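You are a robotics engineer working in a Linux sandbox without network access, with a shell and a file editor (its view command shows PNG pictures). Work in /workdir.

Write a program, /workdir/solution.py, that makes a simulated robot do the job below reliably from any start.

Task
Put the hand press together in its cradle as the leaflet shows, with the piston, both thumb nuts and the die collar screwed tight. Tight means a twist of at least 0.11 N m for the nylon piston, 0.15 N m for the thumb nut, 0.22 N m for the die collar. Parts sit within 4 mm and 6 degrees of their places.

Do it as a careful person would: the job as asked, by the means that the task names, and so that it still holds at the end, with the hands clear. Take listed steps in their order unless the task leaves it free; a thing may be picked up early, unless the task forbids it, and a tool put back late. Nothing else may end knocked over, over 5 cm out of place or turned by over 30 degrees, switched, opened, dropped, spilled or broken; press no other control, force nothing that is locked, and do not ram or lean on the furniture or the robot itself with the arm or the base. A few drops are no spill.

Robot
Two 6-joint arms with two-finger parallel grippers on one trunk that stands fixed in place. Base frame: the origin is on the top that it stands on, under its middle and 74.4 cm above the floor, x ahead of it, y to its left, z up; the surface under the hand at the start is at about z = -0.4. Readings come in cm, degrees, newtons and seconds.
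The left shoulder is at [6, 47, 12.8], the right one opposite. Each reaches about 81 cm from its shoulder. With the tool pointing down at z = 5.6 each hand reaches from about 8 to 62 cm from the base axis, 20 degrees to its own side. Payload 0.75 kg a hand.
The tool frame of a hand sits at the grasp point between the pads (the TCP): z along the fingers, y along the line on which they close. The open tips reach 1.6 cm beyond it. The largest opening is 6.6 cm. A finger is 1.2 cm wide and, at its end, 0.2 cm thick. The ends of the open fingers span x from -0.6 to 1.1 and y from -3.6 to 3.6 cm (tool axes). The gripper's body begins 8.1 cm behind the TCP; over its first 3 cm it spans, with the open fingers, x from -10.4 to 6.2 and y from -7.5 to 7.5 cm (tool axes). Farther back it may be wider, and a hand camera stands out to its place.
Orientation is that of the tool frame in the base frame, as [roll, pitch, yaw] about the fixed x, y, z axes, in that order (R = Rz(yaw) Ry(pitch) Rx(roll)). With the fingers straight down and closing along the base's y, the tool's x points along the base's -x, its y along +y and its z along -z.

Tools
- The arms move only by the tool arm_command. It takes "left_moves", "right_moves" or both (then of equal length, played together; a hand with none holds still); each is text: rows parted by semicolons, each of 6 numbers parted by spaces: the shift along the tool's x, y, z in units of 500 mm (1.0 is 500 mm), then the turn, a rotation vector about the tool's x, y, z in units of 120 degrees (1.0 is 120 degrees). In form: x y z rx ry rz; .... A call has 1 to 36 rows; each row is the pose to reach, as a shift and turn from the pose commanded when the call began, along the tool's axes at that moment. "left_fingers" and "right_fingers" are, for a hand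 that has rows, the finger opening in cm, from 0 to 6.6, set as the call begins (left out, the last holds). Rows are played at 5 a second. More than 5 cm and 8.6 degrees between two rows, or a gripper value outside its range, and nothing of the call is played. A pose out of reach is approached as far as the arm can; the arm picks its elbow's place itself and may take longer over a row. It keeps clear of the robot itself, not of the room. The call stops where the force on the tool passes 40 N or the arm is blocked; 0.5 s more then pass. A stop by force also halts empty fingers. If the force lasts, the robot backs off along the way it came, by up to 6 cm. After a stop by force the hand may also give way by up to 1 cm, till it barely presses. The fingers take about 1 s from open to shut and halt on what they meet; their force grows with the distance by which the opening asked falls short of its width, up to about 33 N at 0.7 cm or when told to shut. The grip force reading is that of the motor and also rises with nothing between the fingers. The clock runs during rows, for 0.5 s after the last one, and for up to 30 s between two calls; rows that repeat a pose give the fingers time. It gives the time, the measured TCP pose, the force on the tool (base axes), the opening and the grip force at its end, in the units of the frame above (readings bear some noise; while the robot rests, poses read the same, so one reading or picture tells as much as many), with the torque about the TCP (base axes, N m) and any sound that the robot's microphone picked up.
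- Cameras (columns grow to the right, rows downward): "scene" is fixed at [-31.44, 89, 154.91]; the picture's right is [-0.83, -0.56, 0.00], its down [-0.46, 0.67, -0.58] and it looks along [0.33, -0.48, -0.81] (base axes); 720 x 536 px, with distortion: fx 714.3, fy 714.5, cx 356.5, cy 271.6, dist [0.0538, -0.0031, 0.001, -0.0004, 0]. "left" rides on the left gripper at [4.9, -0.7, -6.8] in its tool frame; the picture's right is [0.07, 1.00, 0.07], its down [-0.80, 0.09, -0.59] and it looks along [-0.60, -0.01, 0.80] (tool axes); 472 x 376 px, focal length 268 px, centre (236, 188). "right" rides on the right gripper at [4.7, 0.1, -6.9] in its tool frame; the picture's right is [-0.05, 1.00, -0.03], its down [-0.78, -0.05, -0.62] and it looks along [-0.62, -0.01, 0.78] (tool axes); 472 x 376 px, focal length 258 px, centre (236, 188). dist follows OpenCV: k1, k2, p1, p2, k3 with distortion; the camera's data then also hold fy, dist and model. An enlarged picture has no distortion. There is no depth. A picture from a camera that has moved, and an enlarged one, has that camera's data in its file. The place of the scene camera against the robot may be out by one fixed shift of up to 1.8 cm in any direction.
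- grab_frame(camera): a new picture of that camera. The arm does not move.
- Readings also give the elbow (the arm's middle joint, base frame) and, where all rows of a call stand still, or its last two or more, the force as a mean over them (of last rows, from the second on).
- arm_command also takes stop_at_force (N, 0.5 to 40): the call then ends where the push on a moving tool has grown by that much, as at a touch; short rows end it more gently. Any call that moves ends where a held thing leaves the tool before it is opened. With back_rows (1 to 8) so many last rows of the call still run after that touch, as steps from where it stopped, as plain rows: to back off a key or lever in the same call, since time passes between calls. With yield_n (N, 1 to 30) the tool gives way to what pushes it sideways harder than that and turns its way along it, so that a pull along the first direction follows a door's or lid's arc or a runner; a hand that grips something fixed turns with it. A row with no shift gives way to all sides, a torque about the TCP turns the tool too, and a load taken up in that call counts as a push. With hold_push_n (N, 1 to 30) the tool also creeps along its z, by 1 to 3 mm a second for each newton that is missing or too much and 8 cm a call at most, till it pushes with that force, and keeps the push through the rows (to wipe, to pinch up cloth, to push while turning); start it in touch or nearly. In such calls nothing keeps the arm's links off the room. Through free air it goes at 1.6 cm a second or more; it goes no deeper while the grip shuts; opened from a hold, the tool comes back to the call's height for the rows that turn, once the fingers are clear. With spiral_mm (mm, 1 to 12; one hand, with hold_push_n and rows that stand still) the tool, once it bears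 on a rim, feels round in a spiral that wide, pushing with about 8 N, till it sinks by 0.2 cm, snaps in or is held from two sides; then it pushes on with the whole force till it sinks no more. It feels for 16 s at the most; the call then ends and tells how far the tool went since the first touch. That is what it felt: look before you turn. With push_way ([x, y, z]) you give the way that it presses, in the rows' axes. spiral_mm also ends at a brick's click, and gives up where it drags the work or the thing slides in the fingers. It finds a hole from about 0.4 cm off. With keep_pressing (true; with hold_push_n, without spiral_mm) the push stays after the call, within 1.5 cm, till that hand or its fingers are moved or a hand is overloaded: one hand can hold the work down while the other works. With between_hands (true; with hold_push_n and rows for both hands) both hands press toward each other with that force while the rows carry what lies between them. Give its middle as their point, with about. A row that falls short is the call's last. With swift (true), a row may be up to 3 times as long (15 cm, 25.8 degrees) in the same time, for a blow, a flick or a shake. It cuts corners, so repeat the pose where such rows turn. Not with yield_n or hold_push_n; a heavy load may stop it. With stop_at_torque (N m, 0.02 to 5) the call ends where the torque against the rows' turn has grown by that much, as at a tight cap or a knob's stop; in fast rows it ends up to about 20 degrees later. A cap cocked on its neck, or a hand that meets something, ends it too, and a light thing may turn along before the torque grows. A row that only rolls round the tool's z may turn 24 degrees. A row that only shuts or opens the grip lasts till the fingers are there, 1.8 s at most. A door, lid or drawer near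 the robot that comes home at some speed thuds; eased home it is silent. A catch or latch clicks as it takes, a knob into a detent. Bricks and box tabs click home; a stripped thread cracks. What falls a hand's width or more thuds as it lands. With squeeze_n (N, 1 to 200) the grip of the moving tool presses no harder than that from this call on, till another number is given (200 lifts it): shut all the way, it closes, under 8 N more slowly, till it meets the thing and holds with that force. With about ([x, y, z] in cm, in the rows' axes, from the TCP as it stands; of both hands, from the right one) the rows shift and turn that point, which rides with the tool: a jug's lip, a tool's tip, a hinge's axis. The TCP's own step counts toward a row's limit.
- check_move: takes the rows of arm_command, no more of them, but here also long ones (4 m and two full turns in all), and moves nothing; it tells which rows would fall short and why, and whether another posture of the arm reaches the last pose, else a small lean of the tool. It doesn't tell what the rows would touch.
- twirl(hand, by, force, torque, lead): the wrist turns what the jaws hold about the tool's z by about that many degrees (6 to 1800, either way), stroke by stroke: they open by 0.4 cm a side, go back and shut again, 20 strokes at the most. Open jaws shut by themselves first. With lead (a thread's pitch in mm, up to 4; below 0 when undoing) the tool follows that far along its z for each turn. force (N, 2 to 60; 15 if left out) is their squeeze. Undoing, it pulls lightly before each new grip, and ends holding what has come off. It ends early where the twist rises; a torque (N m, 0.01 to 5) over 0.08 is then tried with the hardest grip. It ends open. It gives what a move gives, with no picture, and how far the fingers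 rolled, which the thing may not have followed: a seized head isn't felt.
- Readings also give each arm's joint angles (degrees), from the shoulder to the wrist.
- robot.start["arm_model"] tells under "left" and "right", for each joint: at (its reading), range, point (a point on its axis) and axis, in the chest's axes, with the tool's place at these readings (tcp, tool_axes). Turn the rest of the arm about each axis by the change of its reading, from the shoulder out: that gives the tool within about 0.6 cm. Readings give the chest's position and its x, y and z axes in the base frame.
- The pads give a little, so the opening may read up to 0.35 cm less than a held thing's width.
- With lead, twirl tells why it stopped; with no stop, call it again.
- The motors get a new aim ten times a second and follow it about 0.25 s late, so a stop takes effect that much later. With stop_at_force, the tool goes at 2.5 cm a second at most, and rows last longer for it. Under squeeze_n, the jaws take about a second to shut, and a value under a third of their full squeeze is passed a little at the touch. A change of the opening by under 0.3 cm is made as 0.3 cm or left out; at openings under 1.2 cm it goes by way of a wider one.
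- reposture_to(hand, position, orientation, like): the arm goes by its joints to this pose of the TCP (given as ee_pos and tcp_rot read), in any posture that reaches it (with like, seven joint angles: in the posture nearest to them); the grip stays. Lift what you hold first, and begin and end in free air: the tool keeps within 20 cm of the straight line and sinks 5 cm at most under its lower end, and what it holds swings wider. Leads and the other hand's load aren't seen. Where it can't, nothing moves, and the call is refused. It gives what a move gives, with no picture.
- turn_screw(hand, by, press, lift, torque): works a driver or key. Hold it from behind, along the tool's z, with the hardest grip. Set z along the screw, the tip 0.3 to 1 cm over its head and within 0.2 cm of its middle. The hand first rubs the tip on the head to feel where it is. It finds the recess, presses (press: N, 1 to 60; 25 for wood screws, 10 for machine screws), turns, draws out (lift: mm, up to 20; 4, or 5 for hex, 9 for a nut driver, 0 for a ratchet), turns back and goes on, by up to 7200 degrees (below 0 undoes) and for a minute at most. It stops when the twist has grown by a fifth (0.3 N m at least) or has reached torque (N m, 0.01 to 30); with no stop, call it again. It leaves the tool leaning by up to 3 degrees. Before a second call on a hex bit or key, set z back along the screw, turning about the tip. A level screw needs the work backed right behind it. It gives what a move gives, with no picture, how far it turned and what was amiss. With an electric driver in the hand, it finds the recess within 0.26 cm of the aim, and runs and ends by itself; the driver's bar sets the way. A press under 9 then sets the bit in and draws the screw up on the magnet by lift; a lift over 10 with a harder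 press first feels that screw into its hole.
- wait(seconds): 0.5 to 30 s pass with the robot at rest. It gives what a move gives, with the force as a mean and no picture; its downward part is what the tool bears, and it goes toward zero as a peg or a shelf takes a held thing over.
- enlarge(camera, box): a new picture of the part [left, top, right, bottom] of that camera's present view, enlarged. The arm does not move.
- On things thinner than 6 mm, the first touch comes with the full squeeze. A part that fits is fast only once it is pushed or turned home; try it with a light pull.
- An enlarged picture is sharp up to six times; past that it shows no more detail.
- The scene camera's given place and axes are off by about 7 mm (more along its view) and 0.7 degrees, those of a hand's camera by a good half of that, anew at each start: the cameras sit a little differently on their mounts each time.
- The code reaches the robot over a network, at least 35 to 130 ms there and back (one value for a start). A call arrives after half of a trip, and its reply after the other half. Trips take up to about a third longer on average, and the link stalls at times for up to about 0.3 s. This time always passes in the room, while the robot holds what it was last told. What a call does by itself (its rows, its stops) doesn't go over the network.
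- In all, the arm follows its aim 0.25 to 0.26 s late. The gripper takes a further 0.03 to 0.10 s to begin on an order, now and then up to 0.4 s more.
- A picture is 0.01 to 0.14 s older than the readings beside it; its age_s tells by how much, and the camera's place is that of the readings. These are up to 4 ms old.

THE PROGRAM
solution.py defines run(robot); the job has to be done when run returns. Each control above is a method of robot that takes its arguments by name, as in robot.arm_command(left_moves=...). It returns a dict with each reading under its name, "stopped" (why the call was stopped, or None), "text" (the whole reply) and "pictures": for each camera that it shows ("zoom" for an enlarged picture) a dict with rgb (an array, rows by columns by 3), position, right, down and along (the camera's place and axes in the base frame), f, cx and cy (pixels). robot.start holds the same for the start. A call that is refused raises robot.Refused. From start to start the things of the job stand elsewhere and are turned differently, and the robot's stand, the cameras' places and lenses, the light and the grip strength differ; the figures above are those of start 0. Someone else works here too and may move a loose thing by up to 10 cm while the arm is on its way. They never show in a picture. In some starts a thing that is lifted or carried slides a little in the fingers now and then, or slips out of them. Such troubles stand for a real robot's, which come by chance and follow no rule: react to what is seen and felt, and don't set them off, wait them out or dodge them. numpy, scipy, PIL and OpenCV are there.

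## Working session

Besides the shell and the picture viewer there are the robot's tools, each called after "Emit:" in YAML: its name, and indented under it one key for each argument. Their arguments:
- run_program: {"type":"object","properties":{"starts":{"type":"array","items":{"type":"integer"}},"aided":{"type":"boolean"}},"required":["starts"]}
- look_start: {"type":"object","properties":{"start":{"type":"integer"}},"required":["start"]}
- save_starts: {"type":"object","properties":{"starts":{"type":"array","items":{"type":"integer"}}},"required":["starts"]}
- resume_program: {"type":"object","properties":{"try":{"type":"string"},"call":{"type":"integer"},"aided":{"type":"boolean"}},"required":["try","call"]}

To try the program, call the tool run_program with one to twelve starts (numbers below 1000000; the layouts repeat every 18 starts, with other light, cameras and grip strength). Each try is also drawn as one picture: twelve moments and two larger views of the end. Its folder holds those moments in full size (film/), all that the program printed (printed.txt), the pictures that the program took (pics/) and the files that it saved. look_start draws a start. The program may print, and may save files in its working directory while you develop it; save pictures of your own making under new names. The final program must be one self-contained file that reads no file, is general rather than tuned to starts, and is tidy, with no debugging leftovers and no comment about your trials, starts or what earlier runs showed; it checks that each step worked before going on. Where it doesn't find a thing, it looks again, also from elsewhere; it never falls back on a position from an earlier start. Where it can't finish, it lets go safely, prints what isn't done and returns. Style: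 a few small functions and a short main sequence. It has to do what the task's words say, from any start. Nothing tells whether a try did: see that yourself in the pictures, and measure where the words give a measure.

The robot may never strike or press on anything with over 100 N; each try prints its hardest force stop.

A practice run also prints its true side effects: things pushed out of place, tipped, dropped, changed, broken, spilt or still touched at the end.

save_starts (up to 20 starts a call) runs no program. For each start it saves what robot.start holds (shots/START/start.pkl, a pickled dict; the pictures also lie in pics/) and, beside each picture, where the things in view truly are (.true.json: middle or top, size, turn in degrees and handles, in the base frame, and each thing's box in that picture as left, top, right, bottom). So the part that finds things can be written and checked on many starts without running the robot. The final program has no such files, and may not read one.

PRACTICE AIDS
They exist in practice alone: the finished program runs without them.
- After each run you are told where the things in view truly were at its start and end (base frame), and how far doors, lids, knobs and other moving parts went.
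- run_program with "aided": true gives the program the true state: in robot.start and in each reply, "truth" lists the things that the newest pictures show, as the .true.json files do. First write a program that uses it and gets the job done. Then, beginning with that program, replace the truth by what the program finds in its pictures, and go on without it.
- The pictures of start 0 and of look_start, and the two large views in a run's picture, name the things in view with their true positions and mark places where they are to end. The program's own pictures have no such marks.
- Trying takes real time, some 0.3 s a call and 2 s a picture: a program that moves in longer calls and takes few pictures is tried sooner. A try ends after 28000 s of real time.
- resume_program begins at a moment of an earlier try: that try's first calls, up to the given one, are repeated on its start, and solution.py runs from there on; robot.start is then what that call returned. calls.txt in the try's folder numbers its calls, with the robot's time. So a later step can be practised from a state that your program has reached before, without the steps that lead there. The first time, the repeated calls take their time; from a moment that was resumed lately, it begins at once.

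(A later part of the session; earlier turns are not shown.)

Emit:
resume_program:
  try: "034_start130"
  call: 1030
  aided: true

```text
start 130: the program ran to its end; ended at 2890 s after 1119 calls; force stops 0; side effects: none; picture: runs/037_start130/film.png
truly, at the start (base frame, cm): pale press bar middle [22.8, 17.0, 3.2], turned 103.0 degrees; brass barrel middle [43.5, -46.8, 3.8], turned -25.0 degrees; dark press bar middle [33.6, 19.2, 2.6], turned 107.0 degrees; steel die middle [50.2, -51.9, 1.5], turned 25.0 degrees; nylon piston middle [34.8, -55.8, 2.1], turned 0.0 degrees; thumb nut middle [42.7, -36.8, 0.7], turned -74.0 degrees; thumb nut middle [40.2, -56.0, 1.5], turned -118.0 degrees; die collar middle [55.6, -56.7, 1.5], turned -145.0 degrees; press cradle middle [30.8, -20.8, 4.4], turned -75.0 degrees; brass parts board middle [42.7, -55.4, 1.1], turned -45.0 degrees; hand press leaflet middle [61.3, -11.6, 13.2], turned -78.0 degrees; ribbed bar board middle [27.7, 18.1, 1.0], turned -77.0 degrees
truly, at the end (base frame, cm): pale press bar middle [30.9, -20.9, 5.3], turned -75.0 degrees; brass barrel middle [30.8, -20.9, 9.7], turned -76.0 degrees; dark press bar middle [30.8, -20.9, 7.6], turned 104.0 degrees; steel die middle [30.9, -20.9, 12.9], turned 93.0 degrees; thumb nut middle [32.0, -25.6, 8.9], turned -69.0 degrees; thumb nut middle [29.7, -16.2, 8.9], turned -128.0 degrees; die collar middle [30.8, -20.9, 12.6], turned 95.0 degrees; brass parts board middle [42.7, -55.4, 1.1], turned -45.0 degrees; press cradle middle [30.8, -20.8, 4.4], turned -75.0 degrees; ribbed bar board middle [27.7, 18.1, 1.0], turned -77.0 degrees
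83    hand die m0.63 open -0.16 shift [-0.03 -0.02  0.04] turn [ 0.2 -3.6  0. ] true d[ 0.2  0.1 -0.1] tilt 2 yaw 95.0
2027  2683  lower die True height 0.35
2038  2696    see r die 3 m0.68 at [ 31.04 -20.52  12.94] moved [ 0.   -0.08  0.16] tilt 0.3 true d[0.2 0.2 0. ] tilt 0 yaw 94.0
2038  2696    see r barrel 3 m0.57 at [ 31.03 -20.56   9.56] moved [-0.02 -0.12  0.27] tilt 0.4 true d[ 0.2  0.1 -0.1] tilt 0 yaw -76.0
2038  2696  finish die True [ 0.05 -0.04  0.09] tilt 0.3 yaw 59.2
2038  2696 ===== collar real 2151
2038  2696 attempt
2045  2703    see r barrel 3 m0.66 at [ 31.04 -20.59   9.56] moved [ 0.01 -0.03 -0.  ] tilt 0.1 true d[ 0.2  0.1 -0.1] tilt 0 yaw -76.0
2051  2714    see r collar 3 m0.65 at [ 55.85 -56.63   1.56] moved [-0.02  0.    0.08] tilt 0.5 true d[0.2 0.1 0.1] tilt 0 yaw -145.0
2052  2714  pick right collar lean 0 strain 0.9
2059  2722    see r collar 1 m0.69 at [ 55.85 -56.62   1.59] moved [0.   0.01 0.03] tilt 1.1 true d[0.2 0.1 0.1] tilt 0 yaw -145.0
2063  2728    sink 0.73 [ 0.01  0.02 -0.88] push 2
2067  2733    hand collar m0.65 open -0.07 shift [ 0.03 -0.04 -0.03] turn [-0.1 -0.8 -0. ] true d[0.2 0.1 0.1] tilt 2 yaw -145.0
2070  2740    hand collar m0.71 open -0.07 shift [0.03 0.04 0.  ] turn [0.1 0.4 0. ] true d[0.2 0.1 0. ] tilt 3 yaw -55.0
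2075  2755    home 3 [-0.05  0.   -0.01] [ 0.3 -0.1 -0.2] elbow 100
2076  2755    hand collar m0.72 open -0.07 shift [-0.01 -0.01 -0.01] turn [-0.1 -0.2  0. ] true d[0.2 0.1 0. ] tilt 0 yaw -54.0
2082  2763    sink 1.98 [ 0.03 -0.04 -1.9 ] push -1
2083  2763    hand collar m0.62 open -0.11 shift [ 0.03 -0.03 -0.23] turn [ 0.1 -1.1 -0.3] true d[ 0.3  0.1 -0. ] tilt 1 yaw -49.0
2083  2763  lower collar True height 0.61
2095  2777    see r collar 3 m0.66 at [ 31.04 -20.59  13.09] moved [-0.01  0.    0.2 ] tilt 0.7 true d[ 0.2  0.1 -0. ] tilt 0 yaw -49.0
2095  2777    see r barrel 3 m0.00 at [ 31.04 -20.59   9.56] moved [0. 0. 0.] tilt 0.1 true d[ 0.2  0.1 -0.1] tilt 0 yaw -76.0
2095  2777  begun collar [0.01 0.01 0.64] tilt 0.7 yaw -39.4
2137  2873  tighten True [0.   0.18 0.17 0.25 0.36]
2148  2884    see r collar 3 m0.64 at [ 31.09 -20.8   12.53] moved [ 0.05 -0.21  0.08] tilt 1.6 true d[ 0.3  0.1 -0.1] tilt 0 yaw 95.0
2148  2884    see r barrel 3 m0.00 at [ 31.04 -20.59   9.56] moved [0. 0. 0.] tilt 0.1 true d[ 0.2  0.3 -0.1] tilt 0 yaw -76.0
2148  2884  finish collar True [-0.21  0.03  0.08] tilt 1.6 yaw -30.8
The press is put together.
2148  2884 attempt
2149  2890 end real 2419 cpu 10
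```

```bash
cd /workdir; grep -v "every row" runs/037_start130/printed.txt | cut -c1-200 | sed 's/ true d.*tilt/ T/' | head -75
```

```text
1031     0 ===== nut real 1
1031     0 attempt
1050  1289    see r nut 3 m0.66 at [ 29.94 -16.11   9.54] moved [ 0.06 -0.04  0.07] tilt 1.4 T 0 yaw -55.0
1050  1289    see r dark bar 3 m0.76 at [ 31.08 -20.8    7.57] moved [ 0.   -0.05 -0.04] tilt 0.4 T 0 yaw 105.0
1050  1289  begun nut [ 0.01 -0.07  0.64] tilt 1.4 yaw -29.0
1264  1635  tighten False [ 0.01  0.    0.09  0.02  0.02  0.03  0.06  0.03  0.04  0.06  0.07  0.02  0.06  0.05 -0.02  0.09  0.    0.04  0.02  0.08  0.01]
1291  1670  tighten False [-0.01  0.07  0.08  0.05  0.04  0.02  0.08  0.02  0.05  0.07  0.05  0.1   0.02  0.04  0.04  0.05  0.1   0.09  0.06  0.01  0.06]
1318  1704  tighten False [-0.01  0.04  0.08  0.01  0.1   0.01  0.06  0.07 -0.    0.06  0.02 -0.01  0.06  0.06  0.01  0.02  0.09 -0.01 -0.    0.07  0.03]
1345  1738  tighten False [-0.03  0.04  0.03  0.05  0.05  0.01  0.1   0.03  0.08  0.01  0.07  0.07  0.08 -0.02  0.01  0.08 -0.    0.07  0.08  0.07  0.03]
1372  1773  tighten False [ 0.04  0.06  0.02  0.01  0.06  0.    0.08  0.08  0.08  0.01  0.1   0.02  0.06 -0.    0.08  0.01  0.05  0.03  0.02  0.04  0.03]
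1399  1807  tighten False [ 0.02  0.   -0.02  0.07  0.01  0.02 -0.03  0.01 -0.01  0.02  0.04  0.07  0.03 -0.04  0.04  0.06  0.02  0.11  0.04  0.12  0.19]
1413  1826  tighten True [-0.    0.01  0.05  0.01  0.08  0.14  0.15  0.25]
1434  1837    see r nut 3 m0.68 at [ 29.87 -15.9    8.89] moved [-0.07  0.21 -0.01] tilt 0.9 T 0 yaw -128.0
1434  1837    see r dark bar 3 m0.77 at [ 31.03 -20.6    7.56] moved [-0.05  0.2  -0.01] tilt 0.5 T 0 yaw 104.0
1434  1837  finish nut True [ 0.03 -0.02 -0.  ] tilt 0.9 yaw -27.5
1434  1837 ===== nut real 849
1434  1837 attempt
1441  1844    see r barrel 3 m0.73 at [ 31.04 -20.62   9.67] moved [ 0.02 -0.01 -0.01] tilt 0.3 T 0 yaw -76.0
1451  1858    see r nut 3 m0.68 at [ 42.9  -36.71   0.72] moved [-0.06  0.    0.06] tilt 0.8 T 0 yaw -74.0
1452  1858  pick right nut lean 0 strain 0.8
1456  1863    see r nut 1 m0.76 at [ 42.89 -36.72   0.79] moved [-0.01 -0.    0.07] tilt 1.3 T 0 yaw -74.0
1460  1868    sink 0.75 [-0.02  0.02 -0.74] push 3
1464  1873    hand nut m0.77 open -0.20 shift [-0.1  -0.02  0.07] turn [-0.1  3.3  0. ] T 2 yaw -68.0
1467  1878    hand nut m0.82 open -0.20 shift [0.   0.02 0.01] turn [-0.  0. -0.] T 3 yaw 10.0
1471  1890    home 2 [-0.    0.04  0.14] [ 0.   0.2 -0.2] elbow 113
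1472  1890    hand nut m0.78 open -0.20 shift [-0.01  0.   -0.02] turn [-0.  -0.1  0. ] T 3 yaw 10.0
1479  1899    sink 1.28 [ 0.08  0.02 -1.34] push 7
1480  1899    hand nut m0.80 open -0.20 shift [ 0.03 -0.03 -0.08] turn [-0.1  1.3  0.1] T 2 yaw 9.0
1480  1899  lower nut True height 0.47
1501  1914    see r nut 3 m0.68 at [ 32.24 -25.24   9.57] moved [0.04 0.07 0.08] tilt 0.3 T 0 yaw 9.0
1501  1914    see r dark bar 3 m0.72 at [ 31.07 -20.56   7.59] moved [0.01 0.07 0.03] tilt 0.4 T 0 yaw 105.0
1501  1914  begun nut [0.01 0.   0.67] tilt 0.3 yaw -0.1
1714  2265  tighten False [ 0.05  0.03 -0.01  0.02  0.    0.    0.03  0.05  0.05  0.    0.06  0.03  0.02  0.09  0.08  0.03  0.03  0.04  0.06  0.08  0.07]
1742  2300  tighten False [0.03 0.01 0.08 0.06 0.06 0.06 0.09 0.07 0.1  0.06 0.05 0.04 0.05 0.05 0.06 0.04 0.11 0.04 0.06 0.02 0.05]
1771  2336  tighten False [0.05 0.03 0.07 0.09 0.06 0.08 0.08 0.05 0.06 0.1  0.07 0.05 0.04 0.09 0.09 0.   0.07 0.12 0.1  0.07 0.07]
1799  2372  tighten False [0.03 0.05 0.08 0.06 0.08 0.07 0.06 0.05 0.05 0.04 0.06 0.02 0.08 0.03 0.02 0.08 0.05 0.08 0.06 0.04 0.08]
1826  2406  tighten False [0.06 0.1  0.08 0.06 0.03 0.07 0.07 0.04 0.08 0.05 0.08 0.09 0.09 0.06 0.03 0.06 0.06 0.08 0.05 0.08 0.04]
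1853  2440  tighten False [ 0.03  0.04  0.09  0.06  0.06  0.08  0.09  0.07  0.09  0.08  0.06  0.08  0.06  0.08  0.08  0.03  0.08  0.06  0.09 -0.02  0.1 ]
1880  2475  tighten True [0.08 0.05 0.09 0.06 0.06 0.07 0.05 0.02 0.08 0.05 0.07 0.09 0.08 0.06 0.14 0.18 0.19 0.25 0.3  0.26 0.3 ]
1901  2489    see r nut 3 m0.69 at [ 32.21 -25.14   8.9 ] moved [-0.03  0.1  -0.01] tilt 0.8 T 0 yaw -69.0
1901  2489    see r dark bar 3 m0.70 at [ 31.03 -20.45   7.58] moved [-0.04  0.11 -0.  ] tilt 0.0 T 0 yaw 105.0
1901  2489  finish nut True [ 0. -0.  0.] tilt 0.8 yaw -1.2
1901  2489 ===== die real 1837
1901  2489 attempt
1910  2498    see r barrel 3 m0.70 at [ 31.05 -20.42   9.66] moved [ 0.01  0.04 -0.03] tilt 0.4 T 0 yaw -76.0
1916  2508    see r die 3 m0.80 at [ 50.39 -51.77   1.56] moved [-0.09  0.05  0.15] tilt 0.1 T 0 yaw 25.0
1917  2508  pick right die lean 0 strain 0.6
1923  2516    see r die 1 m0.81 at [ 50.39 -51.8    1.56] moved [-0.01 -0.03 -0.  ] tilt 1.0 T 0 yaw 25.0
1927  2521    sink 0.79 [-0.1   0.   -0.83] push 3
1931  2526    hand die m0.86 open -0.15 shift [ 0.05  0.01 -0.02] turn [ 0.1 -0.4 -0. ] T 2 yaw 25.0
1934  2532    hand die m0.84 open -0.15 shift [ 0.01 -0.02  0.02] turn [-0.   0.5  0. ] T 2 yaw 100.0
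1937  2540    home 1 [-0.01 -0.03  0.21] [ 0.5 -0.3  0. ] elbow 101
1938  2540    hand die m0.88 open -0.15 shift [-0.01  0.01 -0.03] turn [ 0.1 -0.1 -0. ] T 1 yaw 100.0
1942  2545    sink 1.08 [-0.03 -0.08 -0.72] push -2
1943  2545    hand die m0.87 open -0.15 shift [ 0.02  0.01 -0.01] turn [-0.   0.2 -0. ] T 1 yaw 100.0
1943  2545  lower die True height 0.41
1953  2557    see r die 3 m0.77 at [ 31.05 -20.46  12.96] moved [ 0.01 -0.02 -0.2 ] tilt 0.1 T 0 yaw 98.0
1953  2557    see r barrel 3 m0.65 at [ 31.07 -20.43   9.4 ] moved [ 0.02 -0.01 -0.26] tilt 0.5 T 0 yaw -76.0
1953  2557  finish die False [-0.02 -0.01  0.26] tilt 0.1 yaw 61.2
1953  2557 attempt
1961  2565    see r barrel 3 m0.68 at [ 31.05 -20.45   9.29] moved [-0.02 -0.01 -0.11] tilt 0.2 T 0 yaw -76.0
1967  2571    see r die 3 m0.79 at [ 31.05 -20.46  12.91] moved [-0.01  0.   -0.05] tilt 0.3 T 0 yaw 98.0
1968  2571  pick right die lean 0 strain 0.2
1974  2579    see r die 1 m0.88 at [ 31.05 -20.48  12.98] moved [ 0.   -0.02  0.08] tilt 0.3 T 0 yaw 98.0
1985  2592    sink 0.76 [-0.14 -0.08 -0.96] push -2
1988  2595    hand die m0.83 open -0.01 shift [ 0.02 -0.01 -0.05] turn [-0.  -0.4  0. ] T 1 yaw 99.0
1990  2596    hand die m0.78 open -0.01 shift [-0.01  0.   -0.02] turn [-0.   0.2  0. ] T 0 yaw 98.0
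1996  2617    home 4 [-0.04  0.02 -0.03] [-0.   0.1  0.2] elbow 101
1997  2617    hand die m0.80 open -0.02 shift [0.07 0.   0.15] turn [ 0.2  1.4 -0. ] T 2 yaw 97.0
1997  2617  lower die False height 0.71
2001  2621    hand die m0.82 open -0.02 shift [-0.06  0.01  0.07] turn [ 0.2  0.8 -0. ] T 2 yaw 97.0
2007  2640    home 4 [-0.03 -0.06 -0.21] [ 0.1 -0.   0. ] elbow 103
2008  2640    hand die m0.53 open -0.16 shift [0.2  0.02 0.11] turn [-0. -3. -0.] T 3 yaw 95.0
2008  2640  lower die False height 0.56
2012  2644    hand die m0.49 open -0.16 shift [-0.09 -0.    0.1 ] turn [ 0.1 -2.9  0. ] T 5 yaw 96.0
```

```bash
cd /workdir; python3 -c "
import cv2
im=cv2.imread('runs/037_start130/film.png'); cv2.imwrite('/tmp/a.png',im[600:,:])"
```

```text
(no output)
```

View /tmp/a.png

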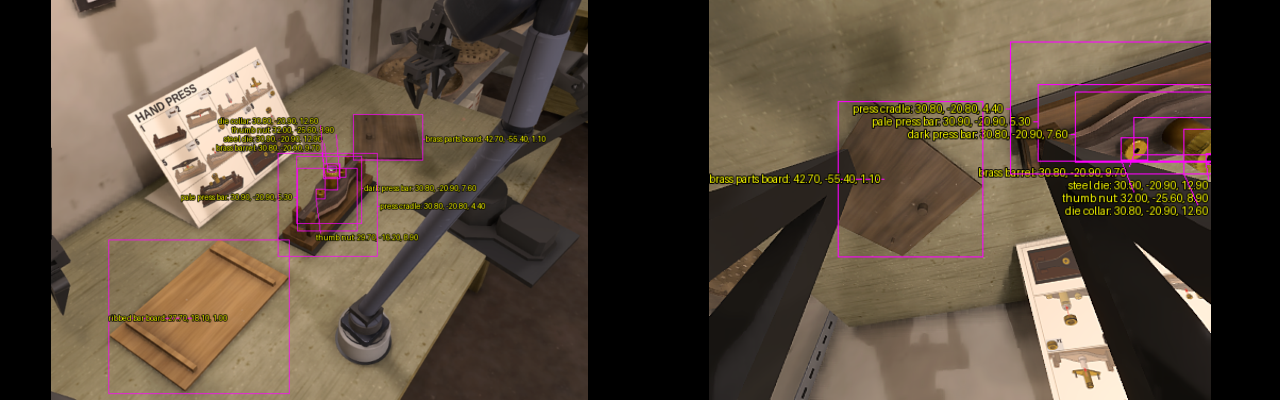

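```bash
cd /workdir && ls && wc -l src/* dev/*.py
```

```text
build.py
dev
ed.py
exp
mk.sh
pics
runs
shots
solution.py
src
start0
truth_all.py
   101 src/10_geometry.py
   116 src/20_shapes.py
   203 src/30_arm.py
    93 src/40_calibration.py
    87 src/50_fitting.py
   102 src/55_search.py
    94 src/60_moving.py
   111 src/65_looking.py
    97 src/70_planning.py
   185 src/75_handling.py
   141 src/80_assembly.py
    41 dev/base.py
     6 dev/calls.py
    77 dev/core.py
    73 dev/data.py
    38 dev/dims.py
    26 dev/dims2.py
    67 dev/fake.py
    38 dev/kin.py
    40 dev/kin2.py
    31 dev/kin3.py
    36 dev/kin4.py
   113 dev/lab.py
     7 dev/see.py
    81 dev/sfm.py
    92 dev/shape.py
    12 dev/show.py
  1330 dev/sol.py
    12 dev/t_acc.py
    17 dev/t_all.py
    21 dev/t_big.py
    16 dev/t_board.py
    12 dev/t_cal.py
    15 dev/t_col.py
    16 dev/t_fric.py
    15 dev/t_fric2.py
     9 dev/t_leaf.py
    15 dev/t_ortho.py
    23 dev/t_plot.py
    30 dev/t_ring.py
    19 dev/t_small.py
     9 dev/t_x.py
   123 dev/trace.py
  3790 total
```

```bash
cd /workdir && cat src/10_* src/20_* src/30_*
```

```text
"""Puts the hand press together in its cradle.

Lengths are in cm and angles in degrees; a pose is a 4 x 4 matrix in the base frame.
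The arms first calibrate themselves on pictures of the bench. Every part is then found,
and measured again in the hand, by fitting its edges to the hand cameras' pictures.
"""
import itertools

import cv2
import numpy as np
from numpy.linalg import inv, norm
from scipy.ndimage import map_coordinates
from scipy.optimize import least_squares
from scipy.spatial import ConvexHull
from scipy.spatial.transform import Rotation

UP = np.array([0.0, 0.0, 1.0])
DOWN = np.diag([-1.0, 1.0, -1.0])


class Trouble(Exception):
    """A step did not work out."""


# ---------------------------------------------------------------- geometry

def pose(place=(0, 0, 0), turn=np.eye(3)):
    T = np.eye(4)
    T[:3, :3], T[:3, 3] = turn, place
    return T


def rot(vector):
    return cv2.Rodrigues(np.radians(np.asarray(vector, float)))[0]


def rx(angle):
    return rot([angle, 0, 0])


def ry(angle):
    return rot([0, angle, 0])


def rz(angle):
    return rot([0, 0, angle])


def rotvec(T):
    return Rotation.from_matrix(T[:3, :3]).as_rotvec(degrees=True)


def unit(v):
    return np.asarray(v, float) / (norm(v, axis=-1, keepdims=True) + 1e-12)


def apply(T, points):
    return np.asarray(points, float) @ T[:3, :3].T + T[:3, 3]


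def moved(T, shift=(0, 0, 0), turn=(0, 0, 0), about=None):
    """The pose turned about a point (its own origin by default) and shifted, in base axes."""
    about = T[:3, 3] if about is None else about
    R = rot(turn)
    return pose(about + shift - R @ about, R) @ T


def raised(T, height):
    return moved(T, UP * height)


def line(A, B, pace):
    """Poses from A to B, at most pace apart."""
    shift, turn = B[:3, 3] - A[:3, 3], rotvec(B @ inv(A))
    count = int(np.clip(np.ceil(max(norm(shift) / pace, norm(turn) / 6)), 1, 35))
    return [moved(A, shift * k, turn * k) for k in np.linspace(0, 1, count + 1)]


def gap(A, B, lever=6):
    """How far two poses are apart, with their turn counted at the end of a lever."""
    return max(norm(A[:3, 3] - B[:3, 3]), lever * np.radians(norm(rotvec(A @ inv(B)))))


def heading(v):
    return np.degrees(np.arctan2(v[1], v[0]))


def wrapped(angle, period=360):
    return (angle + period / 2) % period - period / 2


def tilt(T):
    return np.degrees(np.arccos(np.clip(T[2, 2], -1, 1)))


def swing(a, b):
    """The rotation vector that takes direction a to direction b."""
    axis = np.cross(a, b)
    return unit(axis) * np.degrees(np.arctan2(norm(axis), a @ b))


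# ---------------------------------------------------------------- shapes

def circle(r, z, x=0.0, y=0.0):
    a = np.linspace(0, 2 * np.pi, 28 if r > 0.6 else 12, endpoint=False)
    return np.c_[x + r * np.cos(a), y + r * np.sin(a), np.full(len(a), z)]


def rod(r, low, high, x=0.0, y=0.0):
    return np.vstack([circle(r, low, x, y), circle(r, high, x, y)])


def pin(r, low, high, chamfer, x=0.0):
    return np.vstack([rod(r, low, high - 2 * chamfer, x), circle(r - chamfer, high, x)])


def slab(half_outline, low, high):
    return np.array([(x, s * y, z) for x, y in half_outline for s in (1, -1) for z in (low, high)])


def pair(piece, mirror=(-1, 1, 1)):
    return [piece, piece * mirror]


class Shape:
    """Convex pieces and the rims of their holes (points, piece, facing), with edge samples."""

    def __init__(self, pieces, rims=(), spacing=0.25):
        self.pieces, self.corners = pieces, np.vstack(pieces)
        self.middle, self.half = (self.corners.max(0) + self.corners.min(0)) / 2, np.ptp(self.corners, axis=0) / 2
        self.planes, edges = [], []
        for k, points in enumerate(pieces):
            hull = ConvexHull(points)
            normals = hull.equations[:, :3]
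            self.planes.append(np.unique(hull.equations.round(5), axis=0))
            for f, (corners, others) in enumerate(zip(hull.simplices, hull.neighbors)):
                edges += [np.r_[points[corners[c - 1]], points[corners[c - 2]], normals[f], normals[g], k, 0]
                          for c, g in enumerate(others) if g > f and normals[f] @ normals[g] < 0.9999]
        for points, k, facing in rims:
            edges += [np.r_[a, b, UP * facing, UP * facing, k, 1]
                      for a, b in zip(points, np.roll(points, 1, axis=0))]
        edges = np.array(edges)
        length = norm(edges[:, 3:6] - edges[:, :3], axis=1)
        count = np.maximum(1, np.round(length / spacing)).astype(int)
        share = np.concatenate([(np.arange(n) + 0.5) / n for n in count])[:, None]
        start, end, self.side_a, self.side_b, flags = np.hsplit(np.repeat(edges, count, axis=0), [3, 6, 9, 12])
        self.points = start + share * (end - start)
        self.along = unit(end - start)
        self.length = np.repeat(length / count, count)
        self.piece = flags[:, 0]
        self.sharp = ((self.side_a * self.side_b).sum(1) < 0.85) | (flags[:, 1] > 0)

    def hides(self, eye, points, own=-1, margin=0.01):
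        hidden = np.zeros(len(points), bool)
        for k, planes in enumerate(self.planes):
            a = planes[:, :3] @ eye + planes[:, 3] - margin
            b = points @ planes[:, :3].T + planes[:, 3] - margin
            t = a / (a - b + 1e-12)
            enter = np.where(a > 0, np.where(b > 0, 2, t), 0).max(1)
            leave = np.where((a <= 0) & (b > 0), t, 1).min(1)
            hidden |= (enter < leave) & (own != k)
        return hidden

    def visible(self, eye):
        """Indices of the samples that show as edges from this point."""
        sight = unit(eye - self.points)
        a, b = (self.side_a * sight).sum(1), (self.side_b * sight).sum(1)
        k = np.flatnonzero((a * b < 0) | (self.sharp & (a > 0.05) & (b > 0.05)))
        return k[~self.hides(eye, self.points[k], self.piece[k])]

    def distance(self, points):
        return np.min([(points @ p[:, :3].T + p[:, 3]).max(-1) for p in self.planes], axis=0)


BAR = 1.24
BAR_PIECES = [slab([(-7.06, 1.27), (-1.98, 3.2), (1.98, 3.2), (7.06, 1.27)], 0, BAR),
              *pair(slab([(7.06, 1.27), (8.49, 1.05)], 0, BAR)),
              *pair(slab([(8.49, 1.05), (13.39, 1.05), (13.68, 0.76)], 0, BAR))]
POST = np.array([(x, y, z) for x in (10.95, 13.02)
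                 for y, z in ((1.17, 2.74), (2.49, 2.74), (2.49, 9.08), (1.44, 9.08), (1.17, 8.35))])
END_STOP = np.vstack([slab([(13.82, 1.89), (14.96, 1.89)], 2.74, 5.15),
                      slab([(14.08, 1.89), (14.96, 1.89)], 5.15, 5.87)])
STUD_X = 4.9
SHAPES = {
    "cradle": Shape([slab([(-15.6, 5.2), (15.6, 5.2)], 0, 0.42), slab([(-15.08, 4.22), (15.08, 4.22)], 0.42, 2.74),
                     *pair(POST), *pair(POST * (1, -1, 1)), *pair(END_STOP),
                     *pair(slab([(10.95, 1.17), (13.02, 1.17)], 2.74, 4.16))], spacing=0.5),
    "pale bar": Shape(BAR_PIECES + [rod(0.32, BAR, 2.5)], spacing=0.35),
    "dark bar": Shape(BAR_PIECES, [(circle(r, BAR, x), 0, 1) for r, x in ((1.53, 0), (0.35, STUD_X), (0.35, -STUD_X))],
                      spacing=0.35),
    "piston": Shape([rod(1.62, 0, 1.28), pin(1.08, 1.28, 6.6, 0.16)], [(circle(0.38, 0), 0, -1)]),
    "barrel": Shape([slab([(-5.93, 0.75), (-1.12, 2.07), (1.12, 2.07), (5.93, 0.75)], 0, 0.3),
                     pin(1.46, 0.3, 6.22, 0.1), *pair(pin(0.29, 0.3, 2.72, 0.11, STUD_X))],
                    [(circle(1.16, 6.22), 1, 1), (circle(1.16, 0), 0, -1)]),
    "nut": Shape([rod(0.7, 0, 0.45), rod(1.07, 0.45, 1.49)], [(circle(0.31, 1.49), 1, 1), (circle(0.31, 0), 0, -1)]),
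    "die": Shape([rod(1.05, 0, 0.49), rod(1.42, 0.49, 0.87), rod(1.02, 0.87, 1.4)]),
    "collar": Shape([rod(1.92, 0, 1.58)], [(circle(1.1, 1.58), 0, 1), (circle(1.47, 0), 0, -1)]),
    "board": Shape([slab([(-11.35, 9.95), (11.35, 9.95)], 0, 0.78), rod(0.8, 0.78, 2.3, -1.8, 5), rod(0.27, 0.78, 2.3, 8.1, 5)],
                   spacing=0.5),
    "rack": Shape([slab([(-18.5, 14), (18.5, 14)], 0, 1.4)], spacing=9),
    "robot": Shape([rod(5.5, 0, 3), rod(3, 3, 60), *pair(rod(6, 0, 20, 6, 47), (1, -1, 1)),
                    *pair(slab([(-9, 9), (14.5, 9)], -1, -0.3) + (0, 47, 0), (1, -1, 1))], spacing=9),
    "leaflet": Shape([np.array([(x, y, z) for x in (-21, 21) for y, z in ((-9.65, 0), (5.5, 0), (5.5, 26.5))])], spacing=1),
}
TINTS = {"barrel": (0.25, 0.25, -0.5), "collar": (0.5, 0.5, -1), "nut": (0.5, 0.5, -1), "piston": (-1.5, 0, 1.7),
         "die": (-1.5, 0, 1.5), "pale bar": (0.1, 0.1, 0.1), "dark bar": (-0.4, -0.4, 0)}
LEVEL = ("cradle", "board", "leaflet")
ROUND = ("piston", "nut", "die", "collar")
FINGER = Shape([np.array([(x, y, 1.58) for x in (-0.17, 0.85) for y in (0, 0.2)]
                         + [(-1.55, 0, -6), (2.65, 0, -6), (-2.9, 2.1, -4.7), (2.9, 2.1, -4.7)])], spacing=0.4)
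PALM = np.vstack([np.mgrid[x0:x1:4j, -y:y:(2 + int(y)) * 1j, z0:z1:3j].reshape(3, -1).T for x0, x1, y, z0, z1 in (
    (-2.2, 2.2, 7.5, -9.6, -6.8), (-4, 2.5, 3.3, -22, -9.6), (4.2, 6.2, 1, -9, -6.9), (-11.5, -6, 3.6, -14.3, -9.5))])
FINGER_OUTLINE = np.vstack([np.linspace((-0.2, 0, 1.45), (-0.98, 0, -3), 8),
                            np.linspace((-0.05, 0, 1.58), (0.75, 0, 1.58), 6),
                            np.linspace((0.89, 0.25, 1.3), (1.63, 0.98, -1.6), 8)])


# ---------------------------------------------------------------- arms and cameras

JOINTS = [0, 1, 3, 4, 5, 6]
WIDE = 6.6


def camera_pose(picture):
    axes = np.c_[picture["right"], picture["down"], picture["along"]]
    return pose(picture["position"], Rotation.from_matrix(axes).as_matrix())


def rows_for(steps):
    return "; ".join(" ".join(f"{v:.6f}" for v in np.r_[T[:3, 3] / 50, rotvec(T) / 120]) for T in steps)


def finger_poses(tool, opening):
    return [tool @ pose((0, side * opening / 2, 0), np.diag([1, side, 1])) for side in (1, -1)]


class View:
    """A hand camera's picture with the true poses of the camera and the tool."""

    def __init__(self, arm, picture, rgb):
        self.arm, self.joints, self.opening, self.rgb = arm, arm.joints, arm.opening, rgb
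        self.read = camera_pose(picture) @ inv(arm.given_mount)
        f = picture["f"]
        self.lens = np.array([[f, 0, picture["cx"] - 0.5], [0, f, picture["cy"] - 0.5], [0, 0, 1]])
        self.locate()

    def locate(self):
        self.tool = self.arm.correction(self.joints) @ self.read
        self.camera = self.tool @ self.arm.mount
        self.eye = self.camera[:3, 3]
        self.matrix = self.lens @ inv(self.camera)[:3]

    def project(self, points):
        p = points @ self.matrix[:, :3].T + self.matrix[:, 3]
        return p[..., :2] / np.maximum(p[..., 2:], 0.5)

    def shows(self, points):
        """Which points lie in the picture and not behind a finger."""
        u = self.project(points)
        shown = (u > 3).all(1) & (u < np.array(self.rgb.shape[1::-1]) - 4).all(1)
        for T in finger_poses(self.tool, self.opening):
            shown &= ~FINGER.hides(apply(inv(T), self.eye), apply(inv(T), points), margin=0.08)
        return shown

    def flattened(self, image, corner, cell, size):
        """The image laid on a level grid that begins at corner, and where it is valid."""
        H = self.matrix @ np.array([[cell, 0, corner[0]], [0, cell, corner[1]], [0, 0, corner[2]], [0, 0, 1]])
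        clear = np.ones(self.rgb.shape[:2], np.uint8)
        for T in finger_poses(self.tool, self.opening):
            outline = cv2.convexHull(self.project(apply(T, FINGER.points)).astype(np.int32))
            cv2.fillConvexPoly(clear, outline, 0)
            cv2.polylines(clear, [outline], True, 0, 16)
        flat, valid = (cv2.warpPerspective(a, H, size, flags=cv2.INTER_LINEAR | cv2.WARP_INVERSE_MAP)
                       for a in (image, clear))
        ahead = H[2, 0] * np.arange(size[0]) + H[2, 1] * np.arange(size[1])[:, None] + H[2, 2] > 1
        return flat, (valid > 0) & ahead


class Arm:
    """One arm. Its joints and its camera are not quite where they read; `errors` holds by how much.

    `load` is the thing in its hand and `held` is that thing's pose as seen from the tool.
    """

    def __init__(self, robot, side):
        self.robot, self.side = robot, side
        self.sign = 1 if side == "left" else -1
        model, chest = robot.start["arm_model"][side], np.array(robot.start["chest position"])
        self.rest, self.limits = np.array(model["at"])[JOINTS], np.array(model["range"])[JOINTS]
        self.axes, self.pivots = unit(np.array(model["axis"])[JOINTS]), np.array(model["point"])[JOINTS] + chest
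        self.rest_tool = pose(model["tcp"] + chest, Rotation.from_matrix(np.transpose(model["tool_axes"])).as_matrix())
        self.wrist_point = apply(inv(self.rest_tool), self.pivots[4])
        self.span = norm(self.pivots[2] - self.pivots[1]) + norm(self.pivots[4] - self.pivots[2])
        self.errors, self.load, self.held = np.zeros(12), None, None
        self.take(robot.start)
        picture = robot.start["pictures"][side]
        self.given_mount = inv(self.read) @ camera_pose(picture)
        self.focal, self.frame = picture["f"], np.array(picture["rgb"].shape[1::-1])

    def take(self, reply):
        angles = Rotation.from_euler("xyz", reply[self.side + "_tcp_rot"], degrees=True)
        self.read = pose(reply[self.side + "_ee_pos"], angles.as_matrix())
        self.joints = np.array(reply[self.side + "_joint angles"])[JOINTS]
        self.opening, self.wrist = reply[self.side + "_opening"], -self.sign * self.joints[5]
        self.push = reply[self.side + "_ft_force"][2]
        self.twist = -self.read[:3, 2] @ reply[self.side + "_torque"]

    @property
    def tool(self):
        return self.correction(self.joints) @ self.read

    @property
    def mount(self):
        return pose(self.errors[6:9], rot(self.errors[9:])) @ self.given_mount

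    def bearing(self, point):
        return heading(point - self.pivots[0])

    def chain(self, joints):
        T, axes, pivots = np.eye(4), [], []
        for axis, pivot, angle in zip(self.axes, self.pivots, joints - self.rest):
            axes.append(T[:3, :3] @ axis)
            pivots.append(apply(T, pivot))
            T = T @ moved(np.eye(4), turn=axis * angle, about=pivot)
        return T @ self.rest_tool, np.array(axes), np.array(pivots)

    def correction(self, joints):
        """From the tool pose that is read to the true one."""
        return self.chain(joints + self.errors[:6])[0] @ inv(self.chain(joints)[0])

    def solve(self, target, spare=8):
        """Joint readings for a true tool pose, or None if it is out of reach."""
        if norm(apply(target, self.wrist_point) - self.pivots[1]) > self.span:
            return None
        bearing = self.bearing(target[:3, 3])
        joints = np.array([-self.sign * bearing, 0, 90, 0, 90, self.sign * wrapped(heading(-target[:3, 0]) - bearing)])
        for _ in range(25):
            T, axes, pivots = self.chain(joints)
            miss = np.r_[target[:3, 3] - T[:3, 3], 0.3 * rotvec(target @ inv(T))]
            if norm(miss) < 0.003:
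                joints -= self.errors[:6]
                inside = (joints > self.limits[:, 0] + spare) & (joints < self.limits[:, 1] - spare)
                return joints if inside.all() and joints[4] > 15 else None
            J = np.r_[np.radians(np.cross(axes, T[:3, 3] - pivots)).T, 0.3 * axes.T]
            step = np.linalg.solve(J.T @ J + 1e-4 * np.eye(6), J.T @ miss)
            joints += step * min(1, 25 / abs(step).max())
        return None

    def allows(self, target):
        """Whether the tool can be at this pose without coming too near the robot's own body."""
        step = inv(self.read) @ self.reading_for(raised(target, -0.5))
        return "no clear posture" not in self.robot.check_move(**{self.side + "_moves": rows_for([step])})["text"]

    def play(self, steps, opening=None, **options):
        """One arm command; the steps are poses as seen from the tool."""
        if opening is not None:
            options[self.side + "_fingers"] = float(np.clip(opening, 0, WIDE))
        reply = self.robot.arm_command(**{self.side + "_moves": rows_for(steps)}, **options)
        self.take(reply)
        if self.load:
            self.load.pose = self.tool @ self.held
        if reply["stopped"] and (self.load or "left the tool" not in reply["stopped"]):
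            raise Trouble(f"the {self.side} arm was stopped: {reply['stopped']}")

    def reading_for(self, target):
        joints = self.solve(target, spare=0)
        return inv(self.correction(self.joints if joints is None else joints)) @ target

    def follow(self, poses, opening=None):
        """Along true tool poses, taking the first one for where the tool is."""
        first, *rest = map(self.reading_for, poses)
        self.play([inv(first) @ T for T in rest + rest[-1:]], opening)

    def move(self, target, opening=None, pace=2.0):
        self.follow(line(self.tool, target, pace), opening)

    def settle(self, target, tolerance):
        """The soft joints stop short, so the rest of the way is asked for again."""
        for _ in range(5):
            if gap(self.tool, target) > tolerance:
                self.move(target, pace=0.8)

    def roll(self, angle, pace=20):
        count = int(abs(angle) / pace) + 1
        self.play([pose(turn=rz(angle * min(1, k / count))) for k in range(1, count + 3)])

    def route(self, start, end):
        """The tool poses on the way between two sets of joint readings."""
        count = int(2 + max(abs(end - start)[:3].max() / 3, (abs(end - start)[3:].sum() + abs(end - start)[0]) / 7))
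        return [self.chain(start + k * (end - start))[0] for k in np.linspace(0, 1, count)]

    def travel(self, joints, opening=None):
        """Through free air to these joint readings."""
        poses = self.route(self.joints, joints)
        for k in range(0, len(poses) - 1, 24):
            steps = [inv(poses[k]) @ T for T in poses[k + 1:k + 25]]
            self.play(steps + steps[-1:], opening)

    def grip(self, opening, squeeze=200):
        self.play([np.eye(4)] * 4, opening, squeeze_n=squeeze)

    def picture(self, box):
        return self.robot.enlarge(camera=self.side, box=[float(b) for b in box])["pictures"]["zoom"]

    def wide_view(self):
        """The whole field of view at twice the sharpness."""
        w, h = self.frame // 2
        tiles = [[self.picture((i * w, j * h, i * w + w, j * h + h)) for i in (0, 1)] for j in (0, 1)]
        return View(self, tiles[0][0], np.vstack([np.hstack([t["rgb"] for t in row]) for row in tiles]))

    def view_of(self, thing):
        if thing.radius > 10:
            return self.wide_view()
        p = apply(inv(self.tool @ self.mount), thing.middle)
        half = self.frame / 2 * np.clip(self.focal * (0.8 * thing.radius + 1) / max(p[2], 1) / (self.frame[1] / 2), 1 / 6, 1)
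        middle = np.clip(self.frame / 2 + self.focal * p[:2] / max(p[2], 1), half, self.frame - half)
        picture = self.picture(np.r_[middle - half, middle + half])
        return View(self, picture, picture["rgb"])
```

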